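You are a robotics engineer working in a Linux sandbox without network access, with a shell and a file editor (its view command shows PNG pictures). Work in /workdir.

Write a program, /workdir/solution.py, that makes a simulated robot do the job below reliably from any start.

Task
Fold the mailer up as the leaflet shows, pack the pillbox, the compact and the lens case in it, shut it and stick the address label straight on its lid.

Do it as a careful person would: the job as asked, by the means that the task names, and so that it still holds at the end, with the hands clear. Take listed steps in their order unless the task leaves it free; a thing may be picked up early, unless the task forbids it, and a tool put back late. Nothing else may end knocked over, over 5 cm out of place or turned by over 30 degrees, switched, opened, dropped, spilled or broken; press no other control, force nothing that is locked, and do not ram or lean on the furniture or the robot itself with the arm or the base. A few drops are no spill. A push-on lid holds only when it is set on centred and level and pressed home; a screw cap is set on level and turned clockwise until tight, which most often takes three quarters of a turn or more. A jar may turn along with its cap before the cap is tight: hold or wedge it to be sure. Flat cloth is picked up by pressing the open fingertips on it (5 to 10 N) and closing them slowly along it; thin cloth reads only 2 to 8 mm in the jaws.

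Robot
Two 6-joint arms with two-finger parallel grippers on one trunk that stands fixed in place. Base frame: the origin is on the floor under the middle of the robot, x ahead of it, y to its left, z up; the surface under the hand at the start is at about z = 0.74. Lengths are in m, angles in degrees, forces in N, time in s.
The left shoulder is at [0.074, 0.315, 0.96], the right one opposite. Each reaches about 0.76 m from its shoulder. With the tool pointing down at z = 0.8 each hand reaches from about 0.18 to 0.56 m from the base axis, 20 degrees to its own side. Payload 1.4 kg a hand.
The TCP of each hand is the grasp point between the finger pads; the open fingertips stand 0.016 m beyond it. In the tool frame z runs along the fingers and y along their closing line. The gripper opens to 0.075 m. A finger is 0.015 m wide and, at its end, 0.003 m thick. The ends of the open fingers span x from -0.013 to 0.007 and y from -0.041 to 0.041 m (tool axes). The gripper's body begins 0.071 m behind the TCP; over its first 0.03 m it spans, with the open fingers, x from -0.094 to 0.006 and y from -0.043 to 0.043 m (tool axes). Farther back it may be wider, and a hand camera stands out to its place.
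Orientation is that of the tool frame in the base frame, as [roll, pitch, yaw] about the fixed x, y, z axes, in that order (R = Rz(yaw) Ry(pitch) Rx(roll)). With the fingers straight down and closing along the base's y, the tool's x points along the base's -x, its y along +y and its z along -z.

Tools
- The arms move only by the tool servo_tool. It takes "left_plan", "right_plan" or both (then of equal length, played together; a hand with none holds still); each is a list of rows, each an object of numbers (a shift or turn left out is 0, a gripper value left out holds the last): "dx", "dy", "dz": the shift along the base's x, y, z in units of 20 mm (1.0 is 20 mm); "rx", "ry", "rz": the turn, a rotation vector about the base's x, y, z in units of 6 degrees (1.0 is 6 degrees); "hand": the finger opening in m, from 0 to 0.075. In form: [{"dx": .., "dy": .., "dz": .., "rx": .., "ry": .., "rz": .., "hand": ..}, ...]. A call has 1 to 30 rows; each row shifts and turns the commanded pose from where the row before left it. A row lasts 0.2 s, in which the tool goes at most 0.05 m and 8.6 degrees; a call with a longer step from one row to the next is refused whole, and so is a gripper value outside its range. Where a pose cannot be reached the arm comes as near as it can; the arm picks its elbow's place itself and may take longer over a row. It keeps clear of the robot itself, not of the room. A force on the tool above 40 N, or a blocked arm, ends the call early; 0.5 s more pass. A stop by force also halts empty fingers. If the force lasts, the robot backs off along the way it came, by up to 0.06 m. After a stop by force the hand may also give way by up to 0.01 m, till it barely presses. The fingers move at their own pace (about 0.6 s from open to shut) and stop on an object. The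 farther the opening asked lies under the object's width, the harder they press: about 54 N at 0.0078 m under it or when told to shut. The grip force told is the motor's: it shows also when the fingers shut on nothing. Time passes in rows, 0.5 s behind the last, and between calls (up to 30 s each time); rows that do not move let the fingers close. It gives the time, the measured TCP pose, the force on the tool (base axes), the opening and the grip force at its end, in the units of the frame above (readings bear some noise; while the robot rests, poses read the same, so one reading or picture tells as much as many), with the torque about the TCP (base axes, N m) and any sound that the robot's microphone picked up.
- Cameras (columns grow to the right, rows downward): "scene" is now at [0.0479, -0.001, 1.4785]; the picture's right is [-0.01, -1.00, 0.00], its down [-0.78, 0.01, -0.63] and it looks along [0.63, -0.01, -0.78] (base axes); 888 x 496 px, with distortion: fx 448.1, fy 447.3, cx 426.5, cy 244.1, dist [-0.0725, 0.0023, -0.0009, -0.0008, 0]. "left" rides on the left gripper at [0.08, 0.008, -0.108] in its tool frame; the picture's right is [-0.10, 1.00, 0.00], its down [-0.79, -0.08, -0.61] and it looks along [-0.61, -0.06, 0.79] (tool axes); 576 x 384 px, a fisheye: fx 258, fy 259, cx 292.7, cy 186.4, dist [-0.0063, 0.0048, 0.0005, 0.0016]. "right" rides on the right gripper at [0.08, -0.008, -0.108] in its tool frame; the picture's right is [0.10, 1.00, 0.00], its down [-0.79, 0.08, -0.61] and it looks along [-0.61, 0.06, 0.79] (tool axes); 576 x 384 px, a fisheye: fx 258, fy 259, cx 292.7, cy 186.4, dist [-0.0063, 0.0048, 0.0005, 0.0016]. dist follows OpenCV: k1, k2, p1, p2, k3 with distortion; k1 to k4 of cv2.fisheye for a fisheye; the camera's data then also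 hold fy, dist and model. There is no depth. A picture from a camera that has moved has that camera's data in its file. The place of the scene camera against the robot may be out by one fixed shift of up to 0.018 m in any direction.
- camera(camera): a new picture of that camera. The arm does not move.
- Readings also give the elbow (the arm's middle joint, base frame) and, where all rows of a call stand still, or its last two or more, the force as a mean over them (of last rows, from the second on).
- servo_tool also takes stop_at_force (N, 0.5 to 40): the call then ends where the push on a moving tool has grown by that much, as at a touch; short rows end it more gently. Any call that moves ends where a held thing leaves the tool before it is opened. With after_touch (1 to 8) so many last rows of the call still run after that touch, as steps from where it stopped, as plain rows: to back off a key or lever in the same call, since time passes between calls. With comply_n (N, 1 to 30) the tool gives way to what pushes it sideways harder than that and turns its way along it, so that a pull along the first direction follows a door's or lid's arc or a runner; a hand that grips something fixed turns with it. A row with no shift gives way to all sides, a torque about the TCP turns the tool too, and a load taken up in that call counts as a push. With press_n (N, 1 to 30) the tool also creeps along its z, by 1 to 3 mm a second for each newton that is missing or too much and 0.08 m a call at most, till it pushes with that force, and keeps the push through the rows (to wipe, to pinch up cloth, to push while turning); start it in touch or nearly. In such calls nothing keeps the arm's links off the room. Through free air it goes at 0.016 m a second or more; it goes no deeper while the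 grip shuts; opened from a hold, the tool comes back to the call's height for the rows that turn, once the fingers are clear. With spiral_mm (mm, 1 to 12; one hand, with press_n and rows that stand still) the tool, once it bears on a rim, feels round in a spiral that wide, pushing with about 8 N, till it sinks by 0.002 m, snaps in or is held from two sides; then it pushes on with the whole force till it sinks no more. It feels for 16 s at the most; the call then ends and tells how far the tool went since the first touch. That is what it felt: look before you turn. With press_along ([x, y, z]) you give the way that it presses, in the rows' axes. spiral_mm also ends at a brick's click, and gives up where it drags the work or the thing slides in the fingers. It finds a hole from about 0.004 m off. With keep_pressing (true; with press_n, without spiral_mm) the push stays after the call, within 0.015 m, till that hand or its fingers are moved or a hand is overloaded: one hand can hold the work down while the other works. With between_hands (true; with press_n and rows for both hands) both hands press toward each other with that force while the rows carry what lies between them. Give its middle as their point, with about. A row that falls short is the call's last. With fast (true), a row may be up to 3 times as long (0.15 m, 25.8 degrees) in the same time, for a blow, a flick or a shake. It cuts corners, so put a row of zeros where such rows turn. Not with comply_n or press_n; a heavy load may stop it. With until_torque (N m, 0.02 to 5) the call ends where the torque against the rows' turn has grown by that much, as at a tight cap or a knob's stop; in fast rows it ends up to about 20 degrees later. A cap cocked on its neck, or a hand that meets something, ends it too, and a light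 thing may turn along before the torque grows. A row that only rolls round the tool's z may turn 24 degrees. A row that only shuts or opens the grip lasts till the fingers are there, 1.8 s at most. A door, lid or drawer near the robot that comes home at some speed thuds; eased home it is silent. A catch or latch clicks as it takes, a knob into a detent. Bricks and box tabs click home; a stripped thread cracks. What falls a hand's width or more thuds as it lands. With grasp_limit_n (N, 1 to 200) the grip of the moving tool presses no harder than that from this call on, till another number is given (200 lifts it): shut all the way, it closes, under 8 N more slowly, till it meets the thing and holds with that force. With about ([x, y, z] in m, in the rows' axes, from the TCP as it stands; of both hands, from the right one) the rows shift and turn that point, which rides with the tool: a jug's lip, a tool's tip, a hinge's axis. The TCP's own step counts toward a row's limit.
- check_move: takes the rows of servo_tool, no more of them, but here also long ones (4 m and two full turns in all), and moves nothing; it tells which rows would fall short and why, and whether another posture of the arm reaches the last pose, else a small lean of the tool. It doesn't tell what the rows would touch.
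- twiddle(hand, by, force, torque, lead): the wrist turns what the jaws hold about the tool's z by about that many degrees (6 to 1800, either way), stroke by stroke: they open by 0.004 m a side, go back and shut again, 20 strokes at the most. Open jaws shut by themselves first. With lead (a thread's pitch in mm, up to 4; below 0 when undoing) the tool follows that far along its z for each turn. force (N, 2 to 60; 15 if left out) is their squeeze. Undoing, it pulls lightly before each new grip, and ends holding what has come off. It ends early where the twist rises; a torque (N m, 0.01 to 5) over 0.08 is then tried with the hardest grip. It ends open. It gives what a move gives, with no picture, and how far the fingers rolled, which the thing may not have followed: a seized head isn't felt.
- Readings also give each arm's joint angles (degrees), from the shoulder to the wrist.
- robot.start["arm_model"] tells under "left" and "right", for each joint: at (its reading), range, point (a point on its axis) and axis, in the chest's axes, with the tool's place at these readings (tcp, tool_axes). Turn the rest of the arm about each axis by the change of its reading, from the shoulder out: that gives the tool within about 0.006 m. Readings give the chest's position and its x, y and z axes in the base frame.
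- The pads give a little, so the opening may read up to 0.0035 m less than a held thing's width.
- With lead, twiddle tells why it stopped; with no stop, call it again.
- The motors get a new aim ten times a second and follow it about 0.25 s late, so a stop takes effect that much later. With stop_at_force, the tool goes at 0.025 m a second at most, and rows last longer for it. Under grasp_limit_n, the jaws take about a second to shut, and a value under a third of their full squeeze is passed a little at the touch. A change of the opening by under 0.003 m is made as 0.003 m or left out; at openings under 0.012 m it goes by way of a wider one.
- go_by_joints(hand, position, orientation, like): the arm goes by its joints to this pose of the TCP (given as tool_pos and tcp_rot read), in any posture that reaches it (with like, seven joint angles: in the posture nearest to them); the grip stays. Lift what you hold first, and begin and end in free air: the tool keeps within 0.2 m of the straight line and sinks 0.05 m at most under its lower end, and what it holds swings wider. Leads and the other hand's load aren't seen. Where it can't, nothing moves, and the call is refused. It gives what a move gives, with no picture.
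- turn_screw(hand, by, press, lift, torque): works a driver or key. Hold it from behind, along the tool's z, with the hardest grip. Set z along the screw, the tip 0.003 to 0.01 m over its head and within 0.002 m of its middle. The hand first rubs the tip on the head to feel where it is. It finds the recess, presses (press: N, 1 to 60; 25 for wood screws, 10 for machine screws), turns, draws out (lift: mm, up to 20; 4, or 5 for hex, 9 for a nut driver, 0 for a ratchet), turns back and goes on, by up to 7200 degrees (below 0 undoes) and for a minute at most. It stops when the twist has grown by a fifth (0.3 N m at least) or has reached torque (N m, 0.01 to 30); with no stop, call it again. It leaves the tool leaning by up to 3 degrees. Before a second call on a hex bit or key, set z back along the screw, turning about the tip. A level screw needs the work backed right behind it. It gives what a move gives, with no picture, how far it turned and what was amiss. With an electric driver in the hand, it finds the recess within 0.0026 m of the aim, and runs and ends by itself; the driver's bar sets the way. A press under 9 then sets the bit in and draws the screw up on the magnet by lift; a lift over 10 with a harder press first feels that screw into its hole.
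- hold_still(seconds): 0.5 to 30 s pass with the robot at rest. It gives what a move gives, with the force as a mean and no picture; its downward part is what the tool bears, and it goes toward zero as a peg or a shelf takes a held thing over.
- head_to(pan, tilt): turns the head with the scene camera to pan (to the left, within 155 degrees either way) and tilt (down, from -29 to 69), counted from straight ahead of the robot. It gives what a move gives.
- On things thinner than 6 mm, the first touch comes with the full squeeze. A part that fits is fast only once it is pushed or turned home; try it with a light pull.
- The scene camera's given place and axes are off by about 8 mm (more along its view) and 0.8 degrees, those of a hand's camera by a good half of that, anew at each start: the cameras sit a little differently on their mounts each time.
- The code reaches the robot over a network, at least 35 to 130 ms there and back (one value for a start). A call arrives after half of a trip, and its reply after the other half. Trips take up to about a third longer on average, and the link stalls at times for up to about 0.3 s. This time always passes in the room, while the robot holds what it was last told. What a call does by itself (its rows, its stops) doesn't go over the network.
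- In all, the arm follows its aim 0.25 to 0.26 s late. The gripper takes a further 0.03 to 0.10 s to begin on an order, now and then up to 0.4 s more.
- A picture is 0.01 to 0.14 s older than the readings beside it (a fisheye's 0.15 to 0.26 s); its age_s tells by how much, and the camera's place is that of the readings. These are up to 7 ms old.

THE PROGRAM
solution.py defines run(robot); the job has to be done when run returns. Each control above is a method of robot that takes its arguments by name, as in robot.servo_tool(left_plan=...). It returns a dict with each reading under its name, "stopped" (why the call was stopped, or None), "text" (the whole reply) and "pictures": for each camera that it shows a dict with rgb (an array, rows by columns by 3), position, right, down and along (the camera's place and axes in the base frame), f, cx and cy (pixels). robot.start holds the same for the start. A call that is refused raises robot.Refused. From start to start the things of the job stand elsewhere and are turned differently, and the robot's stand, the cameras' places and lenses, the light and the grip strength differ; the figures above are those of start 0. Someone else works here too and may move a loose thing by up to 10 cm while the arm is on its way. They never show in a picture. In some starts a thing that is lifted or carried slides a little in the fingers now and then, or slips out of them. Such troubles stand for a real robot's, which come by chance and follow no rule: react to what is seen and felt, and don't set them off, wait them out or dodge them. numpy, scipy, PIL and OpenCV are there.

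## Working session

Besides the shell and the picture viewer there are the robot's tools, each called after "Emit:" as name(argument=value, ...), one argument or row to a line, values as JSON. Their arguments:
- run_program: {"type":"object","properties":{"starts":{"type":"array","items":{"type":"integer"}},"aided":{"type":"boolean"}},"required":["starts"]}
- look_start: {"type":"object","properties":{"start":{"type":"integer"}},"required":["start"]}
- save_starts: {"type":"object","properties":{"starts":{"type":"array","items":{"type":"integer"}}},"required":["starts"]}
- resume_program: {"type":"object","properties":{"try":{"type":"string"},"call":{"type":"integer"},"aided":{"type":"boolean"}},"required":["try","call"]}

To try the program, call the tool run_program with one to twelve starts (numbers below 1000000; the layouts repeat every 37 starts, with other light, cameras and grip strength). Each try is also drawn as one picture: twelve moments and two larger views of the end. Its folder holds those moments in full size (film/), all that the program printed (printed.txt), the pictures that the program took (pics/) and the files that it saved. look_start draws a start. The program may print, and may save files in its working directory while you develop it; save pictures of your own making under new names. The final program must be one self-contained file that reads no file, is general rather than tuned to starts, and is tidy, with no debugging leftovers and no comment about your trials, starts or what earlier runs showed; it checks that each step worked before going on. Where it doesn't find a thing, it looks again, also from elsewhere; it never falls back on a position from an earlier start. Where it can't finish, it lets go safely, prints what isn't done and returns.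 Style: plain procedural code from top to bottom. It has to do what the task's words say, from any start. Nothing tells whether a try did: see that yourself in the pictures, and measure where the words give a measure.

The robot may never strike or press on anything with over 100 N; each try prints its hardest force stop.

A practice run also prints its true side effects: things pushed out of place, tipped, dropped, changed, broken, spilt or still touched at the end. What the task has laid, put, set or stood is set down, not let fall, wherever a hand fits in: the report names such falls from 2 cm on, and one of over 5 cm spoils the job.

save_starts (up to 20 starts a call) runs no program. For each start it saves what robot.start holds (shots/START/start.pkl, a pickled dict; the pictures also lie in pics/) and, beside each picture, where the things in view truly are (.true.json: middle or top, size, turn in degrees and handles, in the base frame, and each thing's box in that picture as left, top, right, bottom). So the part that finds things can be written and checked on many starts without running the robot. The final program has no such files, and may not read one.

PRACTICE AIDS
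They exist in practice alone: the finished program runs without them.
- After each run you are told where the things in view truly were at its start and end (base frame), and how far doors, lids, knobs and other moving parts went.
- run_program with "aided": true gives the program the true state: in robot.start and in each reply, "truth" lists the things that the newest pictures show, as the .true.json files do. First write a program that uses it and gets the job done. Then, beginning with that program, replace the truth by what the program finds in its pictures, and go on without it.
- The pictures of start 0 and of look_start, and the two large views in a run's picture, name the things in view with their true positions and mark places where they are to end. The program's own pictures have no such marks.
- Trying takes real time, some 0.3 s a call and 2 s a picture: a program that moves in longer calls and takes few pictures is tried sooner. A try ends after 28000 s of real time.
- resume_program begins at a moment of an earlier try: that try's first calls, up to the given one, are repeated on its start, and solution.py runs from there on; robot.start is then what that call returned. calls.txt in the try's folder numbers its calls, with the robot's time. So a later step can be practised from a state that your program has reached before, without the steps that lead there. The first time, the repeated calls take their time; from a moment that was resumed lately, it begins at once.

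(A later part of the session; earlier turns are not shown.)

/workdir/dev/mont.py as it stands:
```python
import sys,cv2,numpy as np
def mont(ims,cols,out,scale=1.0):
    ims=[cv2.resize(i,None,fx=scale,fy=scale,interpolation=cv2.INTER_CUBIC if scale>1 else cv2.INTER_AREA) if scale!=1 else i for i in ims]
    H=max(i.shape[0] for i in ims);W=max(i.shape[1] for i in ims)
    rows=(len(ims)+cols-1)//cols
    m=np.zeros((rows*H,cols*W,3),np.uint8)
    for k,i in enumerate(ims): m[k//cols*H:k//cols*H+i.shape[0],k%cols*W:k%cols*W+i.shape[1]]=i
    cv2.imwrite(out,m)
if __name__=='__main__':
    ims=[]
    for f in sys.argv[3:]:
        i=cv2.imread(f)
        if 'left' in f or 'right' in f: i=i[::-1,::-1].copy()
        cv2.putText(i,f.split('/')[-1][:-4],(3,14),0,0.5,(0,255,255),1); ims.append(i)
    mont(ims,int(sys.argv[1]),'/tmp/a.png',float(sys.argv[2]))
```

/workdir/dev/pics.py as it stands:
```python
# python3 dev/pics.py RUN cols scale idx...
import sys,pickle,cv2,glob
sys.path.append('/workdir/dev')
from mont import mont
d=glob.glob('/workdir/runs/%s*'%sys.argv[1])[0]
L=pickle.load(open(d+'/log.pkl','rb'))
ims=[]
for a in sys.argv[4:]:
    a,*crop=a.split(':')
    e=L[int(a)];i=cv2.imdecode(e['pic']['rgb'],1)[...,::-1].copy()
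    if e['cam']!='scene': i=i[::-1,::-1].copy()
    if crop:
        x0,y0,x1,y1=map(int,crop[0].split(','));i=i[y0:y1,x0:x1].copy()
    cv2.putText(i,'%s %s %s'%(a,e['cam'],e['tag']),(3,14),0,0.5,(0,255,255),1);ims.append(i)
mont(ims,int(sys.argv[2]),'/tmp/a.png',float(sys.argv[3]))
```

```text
truly, at the start (base frame, m): mailer middle [0.42, 0.048, 0.741], turned -76.0 degrees; pillbox middle [0.559, 0.33, 0.759], turned -105.0 degrees; mailer inside top [0.424, 0.049, 0.743], turned -76.0 degrees; compact middle [0.482, 0.351, 0.758], turned -105.0 degrees; lens case middle [0.405, 0.372, 0.758], turned -105.0 degrees; address label middle [0.475, -0.373, 0.815], turned -87.0 degrees; label feeder middle [0.513, -0.371, 0.777], turned -87.0 degrees; lost property board middle [0.477, 0.353, 0.745], turned -105.0 degrees; mailer right inner wall middle [0.466, -0.136, 0.741], turned to 0.0 degrees (shut 90.0, open 0.0); mailer right front ear middle [0.362, -0.08, 0.741], turned to -0.0 degrees (shut 90.0, open 0.0); mailer right wall top middle [0.457, -0.103, 0.741], turned to 0.0 degrees (shut 90.0, open 0.0); mailer left inner wall middle [0.374, 0.231, 0.741], turned to 0.0 degrees (shut 90.0, open 0.0); mailer right outer wall middle [0.449, -0.069, 0.741], turned to -0.0 degrees (shut 90.0, open 0.0)
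truly, at the end (base frame, m): mailer middle [0.45, 0.015, 0.741], turned -81.0 degrees; pillbox middle [0.484, 0.014, 0.752], turned 93.0 degrees; mailer inside top [0.454, 0.016, 0.743], turned -81.0 degrees; compact middle [0.437, 0.043, 0.751], turned -81.0 degrees; lens case middle [0.441, -0.018, 0.751], turned 101.0 degrees; address label middle [0.463, -0.004, 0.838], turned -80.0 degrees; label feeder middle [0.513, -0.372, 0.777], turned -88.0 degrees; lost property board middle [0.477, 0.353, 0.745], turned -105.0 degrees; mailer left wall top middle [0.437, 0.099, 0.805], turned to 87.1 degrees (shut 90.0, open 0.0); mailer left lid wing middle [0.435, 0.088, 0.817], turned to 95.4 degrees (shut 90.0, open 0.0); mailer left outer wall middle [0.436, 0.102, 0.773], turned to 89.6 degrees (shut 90.0, open 0.0); mailer left inner wall middle [0.437, 0.095, 0.774], turned to 92.2 degrees (shut 90.0, open 0.0); mailer tuck flap middle [0.389, 0.005, 0.86], turned to 50.3 degrees (shut 90.0, open 0.0); mailer right lid wing middle [0.459, -0.061, 0.817], turned to 91.5 degrees (shut 90.0, open 0.0); mailer right wall top middle [0.463, -0.069, 0.805], turned to 86.0 degrees (shut 90.0, open 0.0)
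truly, parts that move: mailer right inner wall turns from 90 (shut) to 0 (open) degrees: 0 at the start, 0 to 129.6 on the way, 93.3 at the end; mailer right front ear turns from 90 (shut) to 0 (open) degrees: -0 at the start, -76.5 to 167.2 on the way, 89.5 at the end; mailer right wall top turns from 90 (shut) to 0 (open) degrees: 0 at the start, -0.1 to 88.4 on the way, 86 at the end; mailer left inner wall turns from 90 (shut) to 0 (open) degrees: 0 at the start, -0.1 to 132.8 on the way, 92.2 at the end; mailer right outer wall turns from 90 (shut) to 0 (open) degrees: -0 at the start, -1.8 to 90.4 on the way, 89.6 at the end; mailer left wall top turns from 90 (shut) to 0 (open) degrees: 0 at the start, -0.1 to 88.1 on the way, 87.1 at the end; mailer left outer wall turns from 90 (shut) to 0 (open) degrees: -0 at the start, -1.8 to 90.5 on the way, 89.6 at the end; mailer left front ear turns from 90 (shut) to 0 (open) degrees: -0 at the start, -76.5 to 165.4 on the way, 89.5 at the end
Stopped at sticking the label on: the mailer is not to be seen.
Not done: sticking the label on.

start 131: the program ran to its end; ended at 1028 s after 633 calls; force stops 0; side effects: lp pills was dropped, not set down; pillbox was let fall 25 cm into its place; picture: runs/091_start131/film.png
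truly, at the start (base frame, m): mailer middle [0.412, -0.087, 0.741], turned -113.0 degrees; pillbox middle [0.512, 0.292, 0.759], turned 29.0 degrees; mailer inside top [0.416, -0.089, 0.743], turned -113.0 degrees; compact middle [0.551, 0.222, 0.758], turned 29.0 degrees; lens case middle [0.59, 0.152, 0.758], turned 29.0 degrees; address label middle [0.385, -0.491, 0.815], turned -109.0 degrees; mailer right outer wall middle [0.365, -0.198, 0.741], turned to -0.0 degrees (shut 90.0, open 0.0); mailer right wall top middle [0.352, -0.23, 0.741], turned to 0.0 degrees (shut 90.0, open 0.0); mailer right front ear middle [0.289, -0.155, 0.741], turned to -0.0 degrees (shut 90.0, open 0.0); mailer right inner wall middle [0.339, -0.261, 0.741], turned to 0.0 degrees (shut 90.0, open 0.0); mailer right back ear middle [0.449, -0.222, 0.741], turned to 0.0 degrees (shut 90.0, open 0.0); mailer front wall middle [0.331, -0.053, 0.741], turned to 0.0 degrees (shut 90.0, open 0.0); mailer back wall middle [0.493, -0.121, 0.741], turned to -0.0 degrees (shut 90.0, open 0.0); mailer right lid wing middle [0.534, -0.247, 0.741], turned to 0.0 degrees (shut 90.0, open 0.0); mailer lid middle [0.573, -0.155, 0.741], turned to -0.0 degrees (shut 90.0, open 0.0); mailer left outer wall middle [0.458, 0.024, 0.741], turned to -0.0 degrees (shut 90.0, open 0.0)
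truly, at the end (base frame, m): mailer middle [0.44, -0.07, 0.741], turned -87.0 degrees; pillbox middle [0.282, 0.378, 0.756], turned 25.0 degrees; mailer inside top [0.444, -0.07, 0.743], turned -87.0 degrees; compact middle [0.551, 0.222, 0.758], turned 29.0 degrees; lens case middle [0.59, 0.152, 0.758], turned 29.0 degrees; address label middle [0.385, -0.491, 0.815], turned -109.0 degrees; label feeder middle [0.421, -0.504, 0.777], turned -109.0 degrees; mailer right lid wing middle [0.504, -0.168, 0.86], turned to -0.5 degrees (shut 90.0, open 0.0); mailer right wall top middle [0.444, -0.155, 0.805], turned to 85.6 degrees (shut 90.0, open 0.0); mailer right outer wall middle [0.444, -0.159, 0.773], turned to 89.6 degrees (shut 90.0, open 0.0); mailer right inner wall middle [0.444, -0.151, 0.774], turned to 93.7 degrees (shut 90.0, open 0.0); mailer tuck flap middle [0.502, -0.067, 0.942], turned to 0.2 degrees (shut 90.0, open 0.0); mailer lid middle [0.499, -0.067, 0.859], turned to -1.4 degrees (shut 90.0, open 0.0); mailer front wall middle [0.383, -0.073, 0.773], turned to 89.2 degrees (shut 90.0, open 0.0); lost property board middle [0.554, 0.218, 0.745], turned 29.0 degrees
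truly, parts that move: mailer right outer wall turns from 90 (shut) to 0 (open) degrees: -0 at the start, -1 to 90.4 on the way, 89.6 at the end; mailer right wall top turns from 90 (shut) to 0 (open) degrees: 0 at the start, -0.4 to 87.2 on the way, 85.6 at the end; mailer right front ear turns from 90 (shut) to 0 (open) degrees: -0 at the start, -75.6 to 172 on the way, 89.5 at the end; mailer right inner wall turns from 90 (shut) to 0 (open) degrees: 0 at the start, -0.1 to 129.8 on the way, 93.7 at the end; mailer right back ear turns from 90 (shut) to 0 (open) degrees: 0 at the start, -0.1 to 154 on the way, 89.5 at the end; mailer front wall turns from 90 (shut) to 0 (open) degrees: 0 at the start, -40.3 to 160.3 on the way, 89.2 at the end; mailer back wall turns from 90 (shut) to 0 (open) degrees: -0 at the start, -0.3 to 111.5 on the way, 89.5 at the end; mailer right lid wing turns from 90 (shut) to 0 (open) degrees: 0 at the start, -0.6 to 10.1 on the way, -0.5 at the end
Stopped at packing the pillbox: the pillbox was moved.
Not done: packing the pillbox, packing the compact, packing the lens case, folding the left wing in, folding the right wing in, shutting the lid, sticking the label on.

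start 132: the program ran to its end; ended at 1205 s after 773 calls; force stops 0; side effects: none; picture: runs/091_start132/film.png
truly, at the start (base frame, m): mailer middle [0.372, 0.006, 0.741], turned -105.0 degrees; pillbox middle [0.612, 0.245, 0.759], turned -123.0 degrees; mailer inside top [0.375, 0.005, 0.743], turned -105.0 degrees; compact middle [0.544, 0.288, 0.758], turned -123.0 degrees; lens case middle [0.477, 0.332, 0.758], turned -123.0 degrees; address label middle [0.342, -0.439, 0.815], turned -83.0 degrees; mailer right front ear middle [0.259, -0.077, 0.741], turned to -0.0 degrees (shut 90.0, open 0.0); mailer right outer wall middle [0.34, -0.11, 0.741], turned to -0.0 degrees (shut 90.0, open 0.0); mailer right wall top middle [0.331, -0.143, 0.741], turned to 0.0 degrees (shut 90.0, open 0.0); mailer front wall middle [0.287, 0.029, 0.741], turned to 0.0 degrees (shut 90.0, open 0.0); mailer right inner wall middle [0.322, -0.176, 0.741], turned to 0.0 degrees (shut 90.0, open 0.0); mailer right back ear middle [0.426, -0.123, 0.741], turned to 0.0 degrees (shut 90.0, open 0.0); mailer back wall middle [0.457, -0.017, 0.741], turned to -0.0 degrees (shut 90.0, open 0.0); mailer left front ear middle [0.317, 0.135, 0.741], turned to -0.0 degrees (shut 90.0, open 0.0); mailer left outer wall middle [0.403, 0.122, 0.741], turned to -0.0 degrees (shut 90.0, open 0.0); mailer right lid wing middle [0.514, -0.136, 0.741], turned to 0.0 degrees (shut 90.0, open 0.0)
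truly, at the end (base frame, m): mailer middle [0.438, -0.003, 0.741], turned -77.0 degrees; pillbox middle [0.476, 0.0, 0.752], turned 102.0 degrees; mailer inside top [0.442, -0.003, 0.743], turned -77.0 degrees; compact middle [0.423, 0.024, 0.751], turned -100.0 degrees; lens case middle [0.433, -0.045, 0.751], turned 104.0 degrees; address label middle [0.342, -0.439, 0.815], turned -83.0 degrees; label feeder middle [0.379, -0.434, 0.777], turned -83.0 degrees; mailer right lid wing middle [0.451, -0.078, 0.817], turned to 94.5 degrees (shut 90.0, open 0.0); mailer right wall top middle [0.457, -0.087, 0.805], turned to 86.8 degrees (shut 90.0, open 0.0); mailer tuck flap middle [0.377, -0.017, 0.865], turned to 39.8 degrees (shut 90.0, open 0.0); lost property board middle [0.54, 0.291, 0.745], turned -123.0 degrees; mailer right outer wall middle [0.458, -0.09, 0.773], turned to 89.6 degrees (shut 90.0, open 0.0); mailer left wall top middle [0.42, 0.08, 0.805], turned to 86.4 degrees (shut 90.0, open 0.0); mailer left lid wing middle [0.418, 0.069, 0.817], turned to 94.0 degrees (shut 90.0, open 0.0); mailer left outer wall middle [0.419, 0.083, 0.773], turned to 89.6 degrees (shut 90.0, open 0.0)
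truly, parts that move: mailer right front ear turns from 90 (shut) to 0 (open) degrees: -0 at the start, -72.1 to 165.6 on the way, 89.5 at the end; mailer right outer wall turns from 90 (shut) to 0 (open) degrees: -0 at the start, -1 to 90.4 on the way, 89.6 at the end; mailer right wall top turns from 90 (shut) to 0 (open) degrees: 0 at the start, -0.1 to 88.8 on the way, 86.8 at the end; mailer front wall turns from 90 (shut) to 0 (open) degrees: 0 at the start, -39 to 159.3 on the way, 90.6 at the end; mailer right inner wall turns from 90 (shut) to 0 (open) degrees: 0 at the start, 0 to 130.2 on the way, 92.5 at the end; mailer right back ear turns from 90 (shut) to 0 (open) degrees: 0 at the start, 0 to 164.9 on the way, 89.5 at the end; mailer back wall turns from 90 (shut) to 0 (open) degrees: -0 at the start, -0.1 to 135.4 on the way, 89.3 at the end; mailer left front ear turns from 90 (shut) to 0 (open) degrees: -0 at the start, -72.1 to 163.6 on the way, 89.5 at the end
Stopped at shutting the lid: a place is out of the left hand's reach.
Not done: shutting the lid, sticking the label on.

start 135: the program ran to its end; ended at 1032 s after 615 calls; force stops 3, the hardest at 40 N; side effects: lp pills was dropped, not set down; pillbox was let fall 22 cm into its place; picture: runs/091_start135/film.png
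truly, at the start (base frame, m): mailer middle [0.338, -0.035, 0.741], turned -71.0 degrees; pillbox middle [0.453, 0.224, 0.759], turned 118.0 degrees; mailer inside top [0.342, -0.033, 0.743], turned -71.0 degrees; compact middle [0.524, 0.261, 0.758], turned 118.0 degrees; lens case middle [0.594, 0.299, 0.758], turned 118.0 degrees; address label middle [0.337, -0.492, 0.815], turned -73.0 degrees; mailer right front ear middle [0.293, -0.167, 0.741], turned to -0.0 degrees (shut 90.0, open 0.0); mailer front wall middle [0.255, -0.064, 0.741], turned to 0.0 degrees (shut 90.0, open 0.0); mailer right outer wall middle [0.378, -0.148, 0.741], turned to -0.0 degrees (shut 90.0, open 0.0); mailer right wall top middle [0.39, -0.181, 0.741], turned to 0.0 degrees (shut 90.0, open 0.0); mailer right inner wall middle [0.401, -0.213, 0.741], turned to 0.0 degrees (shut 90.0, open 0.0); mailer right back ear middle [0.456, -0.109, 0.741], turned to 0.0 degrees (shut 90.0, open 0.0); mailer back wall middle [0.421, -0.005, 0.741], turned to -0.0 degrees (shut 90.0, open 0.0); mailer left front ear middle [0.22, 0.04, 0.741], turned to -0.0 degrees (shut 90.0, open 0.0); mailer left outer wall middle [0.298, 0.079, 0.741], turned to -0.0 degrees (shut 90.0, open 0.0); mailer left back ear middle [0.383, 0.098, 0.741], turned to 0.0 degrees (shut 90.0, open 0.0)
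truly, at the end (base frame, m): mailer middle [0.419, -0.077, 0.741], turned -94.0 degrees; pillbox middle [0.419, 0.492, 0.749], turned -108.0 degrees; mailer inside top [0.423, -0.077, 0.743], turned -94.0 degrees; compact middle [0.524, 0.261, 0.758], turned 118.0 degrees; lens case middle [0.594, 0.299, 0.758], turned 118.0 degrees; address label middle [0.337, -0.492, 0.815], turned -73.0 degrees; label feeder middle [0.373, -0.481, 0.777], turned -73.0 degrees; mailer right lid wing middle [0.472, -0.181, 0.86], turned to -0.9 degrees (shut 90.0, open 0.0); mailer right wall top middle [0.413, -0.162, 0.805], turned to 89.4 degrees (shut 90.0, open 0.0); mailer right outer wall middle [0.413, -0.165, 0.773], turned to 89.6 degrees (shut 90.0, open 0.0); mailer right inner wall middle [0.413, -0.158, 0.774], turned to 90.0 degrees (shut 90.0, open 0.0); mailer tuck flap middle [0.48, -0.081, 0.942], turned to 0.1 degrees (shut 90.0, open 0.0); lost property board middle [0.528, 0.264, 0.745], turned 118.0 degrees; mailer lid middle [0.478, -0.081, 0.859], turned to -1.3 degrees (shut 90.0, open 0.0); mailer front wall middle [0.362, -0.073, 0.773], turned to 89.3 degrees (shut 90.0, open 0.0)
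truly, parts that move: mailer right front ear turns from 90 (shut) to 0 (open) degrees: -0 at the start, -77.2 to 166.2 on the way, 89.5 at the end; mailer front wall turns from 90 (shut) to 0 (open) degrees: 0 at the start, -38.8 to 160.8 on the way, 89.3 at the end; mailer right outer wall turns from 90 (shut) to 0 (open) degrees: -0 at the start, -1.4 to 90.4 on the way, 89.6 at the end; mailer right wall top turns from 90 (shut) to 0 (open) degrees: 0 at the start, -0.1 to 91.5 on the way, 89.4 at the end; mailer right inner wall turns from 90 (shut) to 0 (open) degrees: 0 at the start, 0 to 132 on the way, 90 at the end; mailer right back ear turns from 90 (shut) to 0 (open) degrees: 0 at the start, 0 to 160 on the way, 89.5 at the end; mailer back wall turns from 90 (shut) to 0 (open) degrees: -0 at the start, -0 to 136.4 on the way, 89.3 at the end; mailer left front ear turns from 90 (shut) to 0 (open) degrees: -0 at the start, -77.2 to 160.6 on the way, 89.5 at the end
Stopped at packing the pillbox: the pillbox was moved.
Not done: packing the pillbox, packing the compact, packing the lens case, folding the left wing in, folding the right wing in, shutting the lid, sticking the label on.

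start 136: the program ran to its end; ended at 1340 s after 823 calls; force stops 1, the hardest at 40 N; side effects: none; picture: runs/091_start136/film.png
truly, at the start (base frame, m): mailer middle [0.398, -0.077, 0.741], turned -75.0 degrees; pillbox middle [0.363, 0.257, 0.759], turned 101.0 degrees; mailer inside top [0.401, -0.076, 0.743], turned -75.0 degrees; compact middle [0.442, 0.272, 0.758], turned 101.0 degrees; lens case middle [0.52, 0.287, 0.758], turned 101.0 degrees; address label middle [0.413, -0.452, 0.815], turned -81.0 degrees; mailer front wall middle [0.313, -0.1, 0.741], turned to 0.0 degrees (shut 90.0, open 0.0); mailer right front ear middle [0.342, -0.206, 0.741], turned to -0.0 degrees (shut 90.0, open 0.0); mailer left front ear middle [0.286, 0.007, 0.741], turned to -0.0 degrees (shut 90.0, open 0.0); mailer right outer wall middle [0.428, -0.193, 0.741], turned to -0.0 degrees (shut 90.0, open 0.0); mailer right wall top middle [0.437, -0.227, 0.741], turned to 0.0 degrees (shut 90.0, open 0.0); mailer left outer wall middle [0.367, 0.039, 0.741], turned to -0.0 degrees (shut 90.0, open 0.0); mailer back wall middle [0.483, -0.055, 0.741], turned to -0.0 degrees (shut 90.0, open 0.0); mailer right inner wall middle [0.446, -0.26, 0.741], turned to 0.0 degrees (shut 90.0, open 0.0); mailer left wall top middle [0.358, 0.072, 0.741], turned to 0.0 degrees (shut 90.0, open 0.0); mailer right back ear middle [0.509, -0.162, 0.741], turned to 0.0 degrees (shut 90.0, open 0.0)
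truly, at the end (base frame, m): address label middle [0.418, -0.074, 0.804], turned -94.0 degrees; label feeder middle [0.45, -0.446, 0.777], turned -81.0 degrees; lost property board middle [0.447, 0.273, 0.745], turned 101.0 degrees; mailer right wall top middle [0.417, -0.142, 0.805], turned to 86.1 degrees (shut 90.0, open 0.0); mailer right outer wall middle [0.417, -0.146, 0.773], turned to 89.6 degrees (shut 90.0, open 0.0); mailer right inner wall middle [0.417, -0.139, 0.774], turned to 93.3 degrees (shut 90.0, open 0.0); mailer lid middle [0.423, -0.057, 0.802], turned to 91.5 degrees (shut 90.0, open 0.0); mailer front wall middle [0.365, -0.054, 0.773], turned to 89.4 degrees (shut 90.0, open 0.0)
truly, parts that move: mailer front wall turns from 90 (shut) to 0 (open) degrees: 0 at the start, -40.6 to 160.6 on the way, 89.4 at the end; mailer right front ear turns from 90 (shut) to 0 (open) degrees: -0 at the start, -76.6 to 167.6 on the way, 89.5 at the end; mailer left front ear turns from 90 (shut) to 0 (open) degrees: -0 at the start, -76.6 to 166.4 on the way, 89.5 at the end; mailer right outer wall turns from 90 (shut) to 0 (open) degrees: -0 at the start, -1.9 to 90.4 on the way, 89.6 at the end; mailer right wall top turns from 90 (shut) to 0 (open) degrees: 0 at the start, -0.1 to 88.4 on the way, 86.1 at the end; mailer left outer wall turns from 90 (shut) to 0 (open) degrees: -0 at the start, -1.8 to 90.5 on the way, 89.6 at the end; mailer back wall turns from 90 (shut) to 0 (open) degrees: -0 at the start, -0.3 to 135.6 on the way, 90.9 at the end; mailer right inner wall turns from 90 (shut) to 0 (open) degrees: 0 at the start, -0.1 to 132.3 on the way, 93.3 at the end
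The mailer is packed, shut and labelled.
```

```bash
cd /workdir; for s in 131 135; do echo == $s; sed -n '/packing the pillbox/,$p' runs/091_start$s/log.txt | cut -c1-190 | head -42; done
```

```text
== 131
469/813 ===== packing the pillbox 03:33:31
471/814 look 81 q 0.56/0.56 err [-0.2 -0.3] -0 lid=-3(-1)
473/814 spot board 2.27 [542. 217. 750.] 26 err [3.5 1. ] -3
473/814 spot pillbox 1.39 [501. 291. 768.] 30 err [4.5 1. ] 0
473/814 spot compact 3.30 [539. 221. 767.] 0 err [3.5 1. ] -29
473/814 spot lens case 2.29 [578. 150. 767.] -152 err [ 3.5 -0. ] -1
476/821 hover pillbox 1.91 [-6.  1.  0.] -0.5
483/830 gripped pillbox 0.0315 26 True
486/837 look 85 q 0.65/0.65 err [-0.4  0.2] 0
489/841   pic 86 left held |
496/856 look 87 q 0.59/0.59 err [-0.5 -0.5] -1 lid=-3(-1)
498/856 spot board 2.25 [542. 217. 750.] 30 err [3.5 1. ] 0
498/856 spot pillbox 0.75 [507. 167. 768.] -61 err [ 208.5 -230. ] -62
498/856 spot compact 3.30 [539. 221. 767.] 0 err [3.5 1. ] -29
498/856 spot lens case 2.29 [579. 150. 767.] -154 err [ 4.5 -0. ] -3
499/860 SAID heard: thud
500/860 spot pillbox 1.48 [556. 181. 768.] 26 err [ 259.5 -187. ] 0
502/864 hover pillbox 0.48 [ -3. -23.   0.] 0.5
502/864 TROUBLE the pillbox was moved
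503/864   pic 92 scene trouble |
516/880 look 93 q 0.59/0.59 err [-0.5 -0.5] -1
518/882 look 94 q 0.60/0.60 err [-0.5 -0.5] -1 lid=-3(-1)
520/882 spot board 2.25 [542. 217. 750.] 30 err [3.5 1. ] 0
520/882 spot pillbox 1.50 [299. 373. 758.] 25 err [2.5 5. ] -1
520/882 spot compact 3.29 [539. 221. 767.] 0 err [3.5 1. ] -29
520/882 spot lens case 2.30 [579. 150. 767.] -154 err [ 4.5 -0. ] -3
524/890 hover pillbox 1.92 [-4.  1.  0.] 1.0
525/891 SAID left hand out of reach, approached as far as the arm can: row 3 (row 3: the arm would meet the robot's body; short by 0.013 m and 0.0 degrees)
525/891 TROUBLE an arm could not get where it had to
526/891   pic 98 scene trouble |
539/906 look 99 q 0.60/0.60 err [-0.5 -0.5] -1
541/908 look 100 q 0.60/0.60 err [-0.5 -0.5] -1 lid=-3(-1)
543/908 spot board 2.25 [542. 217. 750.] 30 err [3.5 1. ] 0
543/908 spot pillbox 1.50 [299. 373. 758.] 25 err [2.5 5. ] -1
543/908 spot compact 3.30 [539. 221. 767.] 0 err [3.5 1. ] -29
543/908 spot lens case 2.29 [578. 150. 767.] -154 err [ 3.5 -0. ] -2
545/914 hover pillbox 2.04 [4. 3. 0.] -0.5
548/918 SAID left hand out of reach, approached as far as the arm can: row 1 (row 1: the arm would meet the robot's body; short by 0.01 m and 2.0 degrees)
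548/918 TROUBLE an arm could not get where it had to
549/918   pic 104 scene trouble |
562/932 look 105 q 0.59/0.59 err [-0.5 -0.5] -1
564/934 look 106 q 0.56/0.56 err [-0.5 -0.5] -1 lid=-3(-1)
== 135
478/846 ===== packing the pillbox 03:33:36
480/847 look 83 q 0.45/0.45 err [-0.5  1.6] 1 lid=-2(-1)
482/847 spot board 2.16 [525. 272. 750.] -62 err [-3.9  2.6] -0
482/847 spot pillbox 1.40 [451. 232. 768.] -60 err [-2.9  2.6] 2
482/847 spot compact 3.29 [519. 270. 767.] 0 err [-5.9  3.6] 62
482/847 spot lens case 2.01 [591. 309. 767.] -66 err [-3.9  4.6] -4
486/856 hover pillbox 1.85 [-2.  2.  0.] -2.0
493/865 gripped pillbox 0.0318 26 True
496/872 look 87 q 0.50/0.50 err [-0.   2.1] 2
502/878   pic 88 left held |
509/894   pic 89 scene  | box 419 -77 -4 tilt 0
509/894 look 89 q 0.45/0.45 err [-1.   1.4] 1 lid=-3(-1)
511/894 spot board 2.15 [524. 272. 750.] -62 err [-4.9  2.6] -0
511/894 spot pillbox 1.06 [508. 638. 758.] 34 err [201.1 237.6] 36
511/894 spot compact 3.30 [519. 270. 767.] 0 err [-5.9  3.6] 62
511/894 spot lens case 2.00 [591. 309. 767.] -66 err [-3.9  4.6] -4
512/900 SAID heard: thud
512/900 SAID stopped in row 10 (left hand): the force on the tool passed its limit at 40 N (the readings are from after the stop); the commanded pose is now the measured one
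514/901 hover pillbox 0.00 [-10.   3.   0.] -9.5
514/901 TROUBLE the pillbox was moved
515/901   pic 93 scene trouble |
528/916 look 94 q 0.44/0.44 err [-1.   1.6] 1
530/918 look 95 q 0.44/0.44 err [-1.   1.6] 1 lid=-3(-1)
532/918 spot board 2.15 [524. 272. 750.] -62 err [-4.9  2.6] -0
532/918 spot pillbox 1.44 [410. 496. 758.] 72 err [-9.9 -1.4] 0
532/918 spot compact 3.29 [518. 269. 767.] 0 err [-6.9  2.6] 62
532/918 spot lens case 2.00 [591. 309. 767.] -66 err [-3.9  4.6] -4
536/928 hover pillbox 0.28 [-1.  5.  0.] 10.5
536/928 TROUBLE the pillbox was moved
537/928   pic 99 scene trouble |
550/945 look 100 q 0.45/0.45 err [-1.   1.6] 1
552/947 look 101 q 0.44/0.44 err [-1.   1.4] 1 lid=-3(-1)
554/947 spot board 2.15 [524. 272. 750.] -62 err [-4.9  2.6] -0
554/947 spot pillbox 1.44 [410. 496. 758.] 72 err [-9.9 -1.4] 0
554/947 spot compact 3.30 [519. 270. 767.] 0 err [-5.9  3.6] 62
554/947 spot lens case 2.00 [591. 309. 767.] -66 err [-3.9  4.6] -4
558/957 hover pillbox 0.25 [-2.  7.  0.] 10.5
558/957 TROUBLE the pillbox was moved
559/957   pic 105 scene trouble |
572/974 look 106 q 0.45/0.45 err [-1.   1.6] 1
574/976 look 107 q 0.45/0.45 err [-0.7  1.5] 1 lid=-2(-1)
576/976 spot board 2.16 [524. 272. 750.] -62 err [-4.9  2.6] -0
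```

```bash
cd /workdir && for s in 123 132 129; do echo == $s; sed -n '/shutting the lid/,$p' runs/091_start$s/log.txt | cut -c1-170 | head -34; done
```

```text
== 123
639/1043 ===== shutting the lid 03:38:47
649/1057 clamped the tuck flap 0.0022 51.2
651/1059 look 134 q 0.44/0.44 err [-3.4  0.8] -2
657/1068   pic 135 scene twisted | tuck=76 box 429 -25 1 tilt 2
665/1084   pic 136 left  | box 430 -25 1 tilt 0
665/1084 >> 136 handed right at [ 33.9 -15.4 186.9] off [-3.4 -1.3  1.7] rot [-0.   0.4  0.3] Fz 4.2 g 0.0537 0.4 [2.7, 76.4, 91.2]
672/1092 >> 137 edge left at [-1.  88.3 55.4] off [-3.   1.4 -5.9] rot [ 0.1  0.6 -0.3] Fz 15.5 g 0.0097 4.7 [3.1, 75.5, 91.2]
674/1093 >> 138 swing 0 95 right at [ 30.9 -14.7 177.2] off [-7.4 -0.6  4. ] rot [0.2 1.1 0.3] Fz 8.2 g 0.0506 0.5 [3.1, 87.7, 91.2]
676/1094 >> 139 swing 0 110 right at [ 39.6 -12.9 175.7] off [ 1.4  1.2 12.4] rot [ 0.9 -0.8  0.2] Fz 11.4 g 0.0396 0.2 [0.1, 93.3, 91.2]
678/1095 >> 140 swing 2 120 right at [ 47.9 -12.3 174.5] off [ 9.8  1.8 16.8] rot [ 1.7 -2.4 -0.2] Fz 14.7 g 0.0339 1.1 [-2.4, 98.5, 91.2]
680/1097 >> 141 swing 14 122 right at [ 22.5 -13.  170.1] off [ 1.1  1.  21.2] rot [ 1.6 -1.5 -0.3] Fz 15.0 g 0.0339 0.4 [11.1, 84.5, 91.2]
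682/1098 >> 142 swing 27 122 right at [  5.4 -12.9 164.9] off [-0.   1.2 29.6] rot [ 2.  -1.6 -0.5] Fz 18.3 g 0.0334 0.1 [21.0, 74.3, 91.2]
684/1099   pic 143 left  | box 432 -25 2 tilt 0
684/1099 >> 143 swing 40 122 right at [-31.8 -20.9 105.6] off [-24.6  -6.8 -14.1] rot [-2.6  4.6  0.3] Fz 5.4 g 0.0339 0.9 [62.1, 63.1, 91.2]
686/1101 >> 144 swing 52 122 right at [-37.1 -21.6  79.9] off [-19.6  -7.6 -25.4] rot [-2.3  5.1 -0.1] Fz -0.3 g 0.0339 0.3 [79.4, 58.7, 91.2]
688/1103 >> 145 swing 62 122 right at [-39.  -20.6  74.6] off [-14.1  -6.5 -18.6] rot [-1.8  3.4  0.2] Fz -1.9 g 0.0339 1.1 [84.0, 58.7, 91.2]
690/1104   pic 146 left  | box 434 -24 3 tilt 0
690/1104 >> 146 swing 69 122 right at [-38.2 -18.6  74.3] off [ -9.   -4.5 -10.2] rot [-1.2  2.1 -0.1] Fz 11.9 g 0.0339 0.7 [85.4, 61.4, 91.2]
692/1106 >> 147 in 72 right at [-32.7 -16.   77.4] off [ 2.  -2.  -7.7] rot [-1.  -0.7 -0.2] Fz 2.2 g 0.037 0.6 [84.8, 58.7, 91.2]
694/1108 >> 148 in 75 right at [-30.6 -16.4  79.2] off [ 8.6 -2.3 -6.2] rot [-1.  -2.1 -0.5] Fz 1.7 g 0.0431 0.1 [80.9, 56.6, 91.2]
696/1110 >> 149 in 81 right at [-33.2 -16.5  74.5] off [14.1 -2.5 -5.2] rot [-1.3 -3.5 -0.3] Fz 2.5 g 0.055 0.5 [84.1, 52.3, 91.2]
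698/1111 >> 150 in 88 right at [-36.9 -17.   69.2] off [14.  -2.9 -1.1] rot [-1.1 -2.8 -0.4] Fz 11.7 g 0.0601 0.1 [86.7, 40.1, 91.2]
703/1122   pic 151 scene  | tuck=43 box 431 -26 3 tilt 0
703/1122 look 151 q 0.47/0.47 err [-2.   1.6] -1 lid=57() tuck=90(43)
703/1122 TROUBLE the lid does not stay shut
704/1122   pic 152 scene trouble |
717/1137 look 153 q 0.48/0.48 err [-1.8  1.7] -1 lid=58() tuck=89(43)
717/1137 REACH left [-49.5   2.9 182.3 -89.2 -59.8  55.5] [324.9 260.6 935.4]
717/1137 TROUBLE a place is out of the left hand's reach
718/1137   pic 154 scene trouble |
731/1152 look 155 q 0.48/0.48 err [-1.8  1.7] -1 lid=58() tuck=89(43)
731/1152 REACH left [-49.5   2.9 182.3 -89.2 -59.8  55.5] [324.9 260.6 935.4]
731/1152 TROUBLE a place is out of the left hand's reach
732/1152   pic 156 scene trouble |
== 132
641/1049 ===== shutting the lid 03:39:26
651/1066 clamped the tuck flap 0.0022 50.9
653/1067 look 125 q 0.39/0.39 err [-1.3 -3.7] -4
659/1076   pic 126 scene twisted | tuck=76 box 418 -6 0 tilt 2
666/1092   pic 127 left  | box 418 -6 0 tilt 0
666/1092 >> 127 handed right at [ 35.8 -16.4 187.8] off [-1.4 -2.4  2.6] rot [-0.2  0.  -0.4] Fz 4.2 g 0.0529 0.0 [2.4, 76.2, 94.1]
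672/1099 >> 128 edge left at [-0.1 92.1 58.4] off [-2.1  5.2 -3. ] rot [ 0.1 -0.1  0.2] Fz 16.2 g 0.0095 4.3 [3.4, 74.3, 94.1]
674/1100 >> 129 swing 0 95 right at [ 34.7 -16.6 176.1] off [-3.6 -2.5  2.9] rot [-0.4  0.7 -0.4] Fz 6.7 g 0.0529 0.0 [3.3, 86.3, 94.1]
676/1101 >> 130 swing 0 110 right at [ 47.6 -14.2 173.7] off [ 9.4 -0.2 10.4] rot [ 0.8 -2.  -0.9] Fz 9.8 g 0.04 0.0 [-5.5, 98.9, 94.1]
678/1102 >> 131 swing 2 120 right at [ 48.8 -13.7 172.9] off [10.7  0.4 15.1] rot [ 0.9 -2.3 -0.9] Fz 14.4 g 0.0333 1.8 [-4.5, 98.6, 94.1]
680/1103 >> 132 swing 14 122 right at [ 23.6 -14.5 172.1] off [ 2.3 -0.4 23.2] rot [ 1.2 -2.2 -0.2] Fz 16.3 g 0.033 0.4 [8.7, 85.8, 94.1]
682/1105 >> 133 swing 27 122 right at [ 15.4 -14.  169.1] off [ 9.9  0.1 33.8] rot [ 2.2 -3.8 -0.5] Fz 20.1 g 0.0328 0.0 [12.8, 83.5, 94.1]
684/1106   pic 134 left  | box 438 -3 13 tilt 0
684/1106 >> 134 swing 40 122 right at [-22.  -16.4 112.7] off [-14.9  -2.4  -7.1] rot [-1.1  2.3  0.4] Fz 2.1 g 0.033 0.7 [60.9, 52.9, 94.0]
686/1108 >> 135 swing 52 122 right at [-27.8 -20.   86. ] off [-10.3  -6.  -19.2] rot [-2.2  2.6  0.1] Fz 0.2 g 0.033 0.1 [76.1, 52.8, 94.0]
688/1110 >> 136 swing 62 122 right at [-33.4 -18.6  79.6] off [ -8.5  -4.6 -13.7] rot [-1.8  2.5  0.7] Fz -1.7 g 0.033 0.6 [79.2, 52.8, 94.0]
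690/1111 >> 137 swing 69 122 right at [-36.9 -18.3  69.2] off [ -7.7  -4.3 -15.3] rot [-1.7  2.   0.3] Fz 6.7 g 0.033 0.0 [83.6, 52.7, 94.0]
692/1113 >> 138 in 72 right at [-39.3 -17.5  76.9] off [-4.6 -3.4 -8.2] rot [-0.5  0.5 -0.1] Fz 2.0 g 0.0361 0.8 [81.5, 52.7, 94.0]
694/1115 >> 139 in 75 right at [-40.4 -17.2  77.6] off [-1.2 -3.1 -7.7] rot [-0.7  0.1 -0.3] Fz 1.2 g 0.0423 0.6 [82.5, 52.6, 94.0]
696/1116 >> 140 in 81 right at [-45.7 -17.8  73.5] off [ 1.7 -3.7 -6.1] rot [-1.2 -1.1 -0.1] Fz 2.0 g 0.0552 0.3 [85.4, 50.0, 94.0]
698/1117 >> 141 in 88 right at [-48.8 -18.5  70.3] off [ 2.1 -4.4 -0. ] rot [-1.4  0.  -0.3] Fz 12.9 g 0.0602 0.0 [86.5, 37.2, 94.0]
703/1128   pic 142 scene  | tuck=40
703/1128 look 142 q 0.47/0.40 err [-1.1 -4.3] -3 lid=56() tuck=33(40)
703/1128 TROUBLE the lid does not stay shut
704/1128   pic 143 scene trouble |
717/1144 look 144 q 0.47/0.47 err [-1.1 -4.1] -3 lid=56() tuck=34(40)
717/1144 REACH left [-61.1  -7.8 178.4 -58.4 -46.1  61.9] [312.5 170.7 905.8]
717/1144 TROUBLE a place is out of the left hand's reach
718/1144   pic 145 scene trouble |
731/1159 look 146 q 0.47/0.47 err [-1.1 -4.3] -3 lid=56() tuck=34(40)
731/1159 REACH left [-61.2  -7.2 178.4 -59.2 -46.4  62. ] [312.5 170.5 905.7]
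731/1159 TROUBLE a place is out of the left hand's reach
732/1159   pic 147 scene trouble |
745/1174 look 148 q 0.47/0.47 err [-1.1 -4.1] -3 lid=56() tuck=34(40)
== 129
667/1149 ===== shutting the lid 03:41:18
675/1164 clamped the tuck flap 0.002 59.0
677/1165 look 132 q 0.33/0.33 err [ 0.6 -0.1] 0
683/1175   pic 133 scene twisted | tuck=76 box 431 12 -1 tilt 2
693/1194   pic 134 left  | box 431 12 -1 tilt 0
693/1194 >> 134 handed right at [ 36.8 -15.8 188.7] off [-0.4 -1.7  3.5] rot [-0.5 -0.2 -0.5] Fz 4.0 g 0.0529 0.2 [2.8, 74.1, 95.5]
698/1201 >> 135 edge left at [-3.3 88.  57.5] off [-5.3  1.1 -3.8] rot [-0.2  0.4 -0.9] Fz 17.5 g 0.009 4.9 [3.1, 72.8, 95.5]
700/1202 >> 136 swing 0 95 right at [ 35.9 -16.1 177.1] off [-2.4 -2.1  3.9] rot [-0.6  0.5 -0.4] Fz 4.8 g 0.0529 0.1 [3.2, 88.1, 95.5]
702/1203 >> 137 swing 0 110 right at [ 45.1 -14.1 175.4] off [ 6.9 -0.1 12.1] rot [ 0.3 -1.4 -0.7] Fz 10.3 g 0.0398 0.1 [-3.4, 97.9, 95.5]
704/1204 >> 138 swing 2 120 right at [ 53.4 -13.3 173.5] off [15.3  0.7 15.8] rot [ 1.4 -3.4 -1.1] Fz 15.3 g 0.0339 0.6 [-6.8, 104.2, 95.5]
706/1206 >> 139 swing 14 122 right at [ 23.6 -14.6 171.3] off [ 2.2 -0.6 22.3] rot [ 1.1 -2.2  0.1] Fz 14.6 g 0.0339 0.1 [8.8, 87.6, 95.5]
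708/1208 >> 140 swing 27 122 right at [ 14.8 -14.1 168.6] off [ 9.4 -0.  33.3] rot [ 2.1 -3.5 -0.3] Fz 18.4 g 0.0338 0.1 [13.3, 84.4, 95.5]
710/1209   pic 141 left  | box 449 16 10 tilt 0
710/1209 >> 141 swing 40 122 right at [-20.5 -12.7 125. ] off [-13.4   1.3   5.2] rot [-0.2  1.8  0.8] Fz 5.0 g 0.0339 0.1 [57.9, 55.8, 95.4]
712/1211 >> 142 swing 52 122 right at [-29.1 -19.1  83.3] off [-11.5  -5.  -21.9] rot [-1.9  3.   0.8] Fz -0.9 g 0.0338 0.1 [76.2, 54.9, 95.4]
714/1213 >> 143 swing 62 122 right at [-35.  -19.6  79.9] off [-10.2  -5.6 -13.4] rot [-1.6  2.4  0.1] Fz -2.7 g 0.0339 0.3 [77.3, 54.9, 95.4]
716/1214 >> 144 swing 69 122 right at [-37.5 -19.   72.1] off [ -8.3  -5.  -12.4] rot [-1.6  2.3  0.1] Fz 5.6 g 0.0339 0.8 [81.6, 55.1, 95.4]
718/1216 >> 145 in 72 right at [-33.  -16.4  79.5] off [ 1.7 -2.3 -5.6] rot [-0.5 -0.9 -0.3] Fz 1.9 g 0.0371 0.7 [78.0, 54.9, 95.4]
720/1218 >> 146 in 75 right at [-31.3 -14.2  82.8] off [ 7.9 -0.1 -2.6] rot [-0.2 -2.3 -0.2] Fz 1.4 g 0.0411 0.3 [77.8, 54.9, 95.4]
722/1220 >> 147 in 81 right at [-39.3 -16.3  73. ] off [ 8.  -2.2 -6.7] rot [-0.6 -2.1 -0.2] Fz 2.8 g 0.055 0.3 [84.9, 53.6, 95.4]
724/1221 >> 148 in 88 right at [-42.6 -15.9  70.6] off [ 8.3 -1.8  0.3] rot [-0.3 -1.5  0. ] Fz 11.2 g 0.0601 0.0 [86.4, 39.4, 95.4]
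729/1233   pic 149 scene  | tuck=43 box 447 15 10 tilt 0
729/1233 look 149 q 0.26/0.26 err [-3.3 -4.8] 0 lid=89() tuck=91(43)
730/1236 ===== sticking the label on 03:43:57
732/1237 spot label 2.12 [ 476. -375.  815.] 4 err [ 2.1 -3.9] 2
735/1242 CHECK every row is in reach
735/1242 pinch (270, -10) 45 False
736/1242   pic 151 right  | lid=54
736/1242 hover label 1.88 [-4.  2.  0.] -2.5 err [-1.9 -1.9] -1
742/1252   pic 152 right under |
745/1259 peeled 0.0003 0.47
746/1259 look 154 q 0.26/0.26 err [-3.5 -4.8] 0
750/1267   pic 155 scene over |
756/1280   pic 156 scene pressed | lid=87
```

```bash
cd /workdir && for r in runs/091_start{119,121,124,126,127,136} runs/087_start{118,120,133,134} runs/086*; do echo $r $(sed -n '/shutting the lid/,/sticking/p' $r/log.txt | grep -m1 "look" | sed 's/.*err//'); sed -n '/shutting the lid/,/sticking/p' $r/log.txt | grep -E "swing (0|2|14|27) " | sed -E 's/.*swing //; s/right at//; s/rot \[[^]]*\]//' | cut -c1-130 | sed -n '1,3p'; done
```

```text
runs/091_start119 [-0.3 1.6] 0
0 95  [ 33.1 -16.5 173.6] off [-5.2 -2.5  0.4]  Fz 6.0 g 0.0504 0.7 [3.2, 91.0, 95.0]
0 110  [ 35.3 -16.8 163.8] off [-2.9 -2.8  0.5]  Fz 7.5 g 0.0396 1.7 [2.4, 106.6, 95.0]
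2 120  [ 35.3 -16.2 156. ] off [-2.7 -2.1 -1.7]  Fz 7.0 g 0.0338 0.8 [4.5, 119.6, 95.0]
runs/091_start121 [-1.3 -0.9] -1
0 95  [ 33.3 -17.9 170.8] off [-4.9 -3.9 -2.4]  Fz 7.7 g 0.0507 0.1 [6.5, 91.9, 91.9]
0 110  [ 33.3 -18.4 158.3] off [-4.9 -4.3 -5.1]  Fz 6.8 g 0.0398 0.4 [5.7, 114.4, 91.9]
2 120  [ 32.4 -16.8 149.7] off [-5.7 -2.8 -8. ]  Fz 6.8 g 0.0339 0.6 [7.2, 128.8, 91.9]
runs/091_start124 [ 1.6 -0.2] 0
0 95  [ 32.  -15.3 176. ] off [-6.3 -1.3  2.7]  Fz 5.0 g 0.0531 0.2 [4.4, 86.4, 95.6]
0 110  [ 32.4 -15.3 164.9] off [-5.8 -1.2  1.5]  Fz 3.9 g 0.0392 0.8 [4.7, 102.7, 95.6]
2 120  [ 32.1 -14.4 160.3] off [-6.  -0.3  2.6]  Fz 6.1 g 0.0334 0.9 [5.9, 111.6, 95.6]
runs/091_start126 [0.4 0.2] 2
0 95  [ 32.9 -18.3 168. ] off [-5.3 -4.3 -5.2]  Fz 7.1 g 0.0502 0.7 [10.3, 91.0, 96.5]
0 110  [ 34.2 -18.5 157.3] off [-4.  -4.5 -6. ]  Fz 7.7 g 0.0394 0.6 [9.3, 109.9, 96.5]
2 120  [ 34.4 -17.2 153. ] off [-3.6 -3.1 -4.7]  Fz 7.7 g 0.0335 0.7 [10.5, 119.6, 95.7]
runs/091_start127 [-3.2 0. ] 2
0 95  [ 33.1 -16.2 171.3] off [-5.2 -2.2 -2. ]  Fz 6.5 g 0.0531 0.3 [4.5, 95.7, 92.2]
0 110  [ 34.1 -16.5 161.4] off [-4.1 -2.4 -1.9]  Fz 6.7 g 0.0401 0.5 [5.1, 112.0, 92.2]
2 120  [ 33.4 -16.1 156.2] off [-4.6 -2.  -1.5]  Fz 7.3 g 0.0333 0.3 [6.8, 121.5, 92.2]
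runs/091_start136 [0.2 2.1] 1
0 95  [ 30.3 -16.6 164.2] off [-8.  -2.6 -9. ]  Fz 6.6 g 0.0508 0.7 [3.5, 102.6, 90.8]
0 110  [ 35.1 -16.5 158.2] off [-3.1 -2.5 -5.1]  Fz 7.4 g 0.0399 1.1 [2.9, 115.6, 90.8]
2 120  [ 33.8 -16.6 153.3] off [-4.3 -2.5 -4.4]  Fz 5.4 g 0.0339 0.7 [5.4, 124.4, 90.8]
runs/087_start118 [-4.4 -0.8] 2
0 95  [ 39.2 -16.7 180. ] off [ 0.9 -2.7  6.8]  Fz 6.9 g 0.0528 0.6 [4.9, 82.8, 91.5]
0 110  [ 39.2 -16.9 162.6] off [ 1.  -2.9 -0.7]  Fz 7.2 g 0.0403 0.5 [3.1, 111.1, 91.5]
2 120  [ 34.9 -16.6 155.2] off [-3.1 -2.5 -2.5]  Fz 7.0 g 0.0333 0.9 [6.6, 121.8, 91.5]
runs/087_start120 [2.2 0.1] -2
0 95  [ 30.9 -15.2 169.3] off [-7.4 -1.2 -3.9]  Fz 6.9 g 0.0504 0.4 [4.4, 95.7, 94.5]
0 110  [ 32.5 -16.  162.1] off [-5.7 -2.  -1.2]  Fz 7.5 g 0.0396 0.7 [6.4, 106.5, 94.5]
2 120  [ 32.9 -15.2 156. ] off [-5.2 -1.1 -1.7]  Fz 7.4 g 0.0337 0.3 [7.2, 118.5, 94.5]
runs/087_start133 [0.1 0.6] -1
0 95  [ 29.2 -15.6 170.8] off [-9.1 -1.5 -2.5]  Fz 5.8 g 0.0528 0.5 [3.8, 92.8, 92.6]
0 110  [ 31.8 -15.7 161.7] off [-6.4 -1.6 -1.6]  Fz 7.1 g 0.04 0.5 [6.4, 105.6, 92.6]
2 120  [ 33.4 -13.3 155.2] off [-4.7  0.8 -2.5]  Fz 7.1 g 0.034 0.4 [7.1, 119.4, 92.6]
runs/087_start134 [-0.6 0.4] -1
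0 95  [ 35.4 -16.1 172.7] off [-2.9 -2.  -0.5]  Fz 6.9 g 0.0507 0.6 [3.5, 93.2, 91.8]
0 110  [ 36.  -16.3 161.4] off [-2.2 -2.2 -1.9]  Fz 6.4 g 0.0396 0.7 [3.2, 111.4, 91.8]
2 120  [ 34.9 -15.5 154.7] off [-3.2 -1.4 -3. ]  Fz 7.0 g 0.0337 0.5 [4.2, 122.4, 91.8]
runs/086_start112 [-3.2 1.8] 0
0 95  [ 33.2 -16.7 171.8] off [-5.1 -2.7 -1.4]  Fz 6.6 g 0.053 0.1 [4.6, 92.3, 91.5]
0 110  [ 34.9 -16.8 162.5] off [-3.3 -2.8 -0.8]  Fz 6.7 g 0.0401 0.4 [5.9, 106.5, 91.5]
2 120  [ 35.1 -15.6 157. ] off [-2.9 -1.6 -0.7]  Fz 8.1 g 0.033 0.3 [6.9, 117.5, 91.5]
runs/086_start128 [-0.5 -0.7] 0
0 95  [ 38.6 -16.4 179.6] off [ 0.4 -2.3  6.4]  Fz 7.1 g 0.0527 0.1 [4.9, 79.3, 93.8]
0 110  [ 37.5 -16.5 163.4] off [-0.7 -2.5  0. ]  Fz 7.2 g 0.04 0.0 [3.1, 106.0, 93.8]
2 120  [ 34.8 -15.4 155.7] off [-3.3 -1.3 -2. ]  Fz 8.0 g 0.034 0.4 [5.5, 118.2, 93.8]
runs/086_start130 [2.4 0. ] -0
0 95  [ 31.9 -11.7 177.8] off [-6.3  2.4  4.5]  Fz 8.8 g 0.0504 0.8 [9.0, 75.1, 93.2]
0 110  [ 32.  -13.2 164.9] off [-6.2  0.9  1.6]  Fz 7.7 g 0.0396 0.4 [7.3, 104.8, 93.2]
2 120  [ 30.1 -12.6 151.8] off [-8.   1.4 -5.9]  Fz 5.9 g 0.0336 0.6 [4.3, 125.0, 93.2]
runs/086_start143 [-2.3 -0.2] 2
0 95  [ 30.6 -15.4 171.3] off [-7.7 -1.3 -2. ]  Fz 6.5 g 0.053 0.7 [3.1, 94.1, 92.3]
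0 110  [ 32.4 -15.  163.7] off [-5.8 -1.   0.4]  Fz 7.5 g 0.0393 0.6 [5.0, 107.4, 92.3]
2 120  [ 32.9 -13.7 155.1] off [-5.2  0.3 -2.6]  Fz 7.1 g 0.0333 0.3 [7.0, 122.1, 92.3]
```

```bash
cd /workdir && python3 dev/pics.py 091_start132 3 0.9 127 129 130 131 133 134
```

```text
(no output)
```

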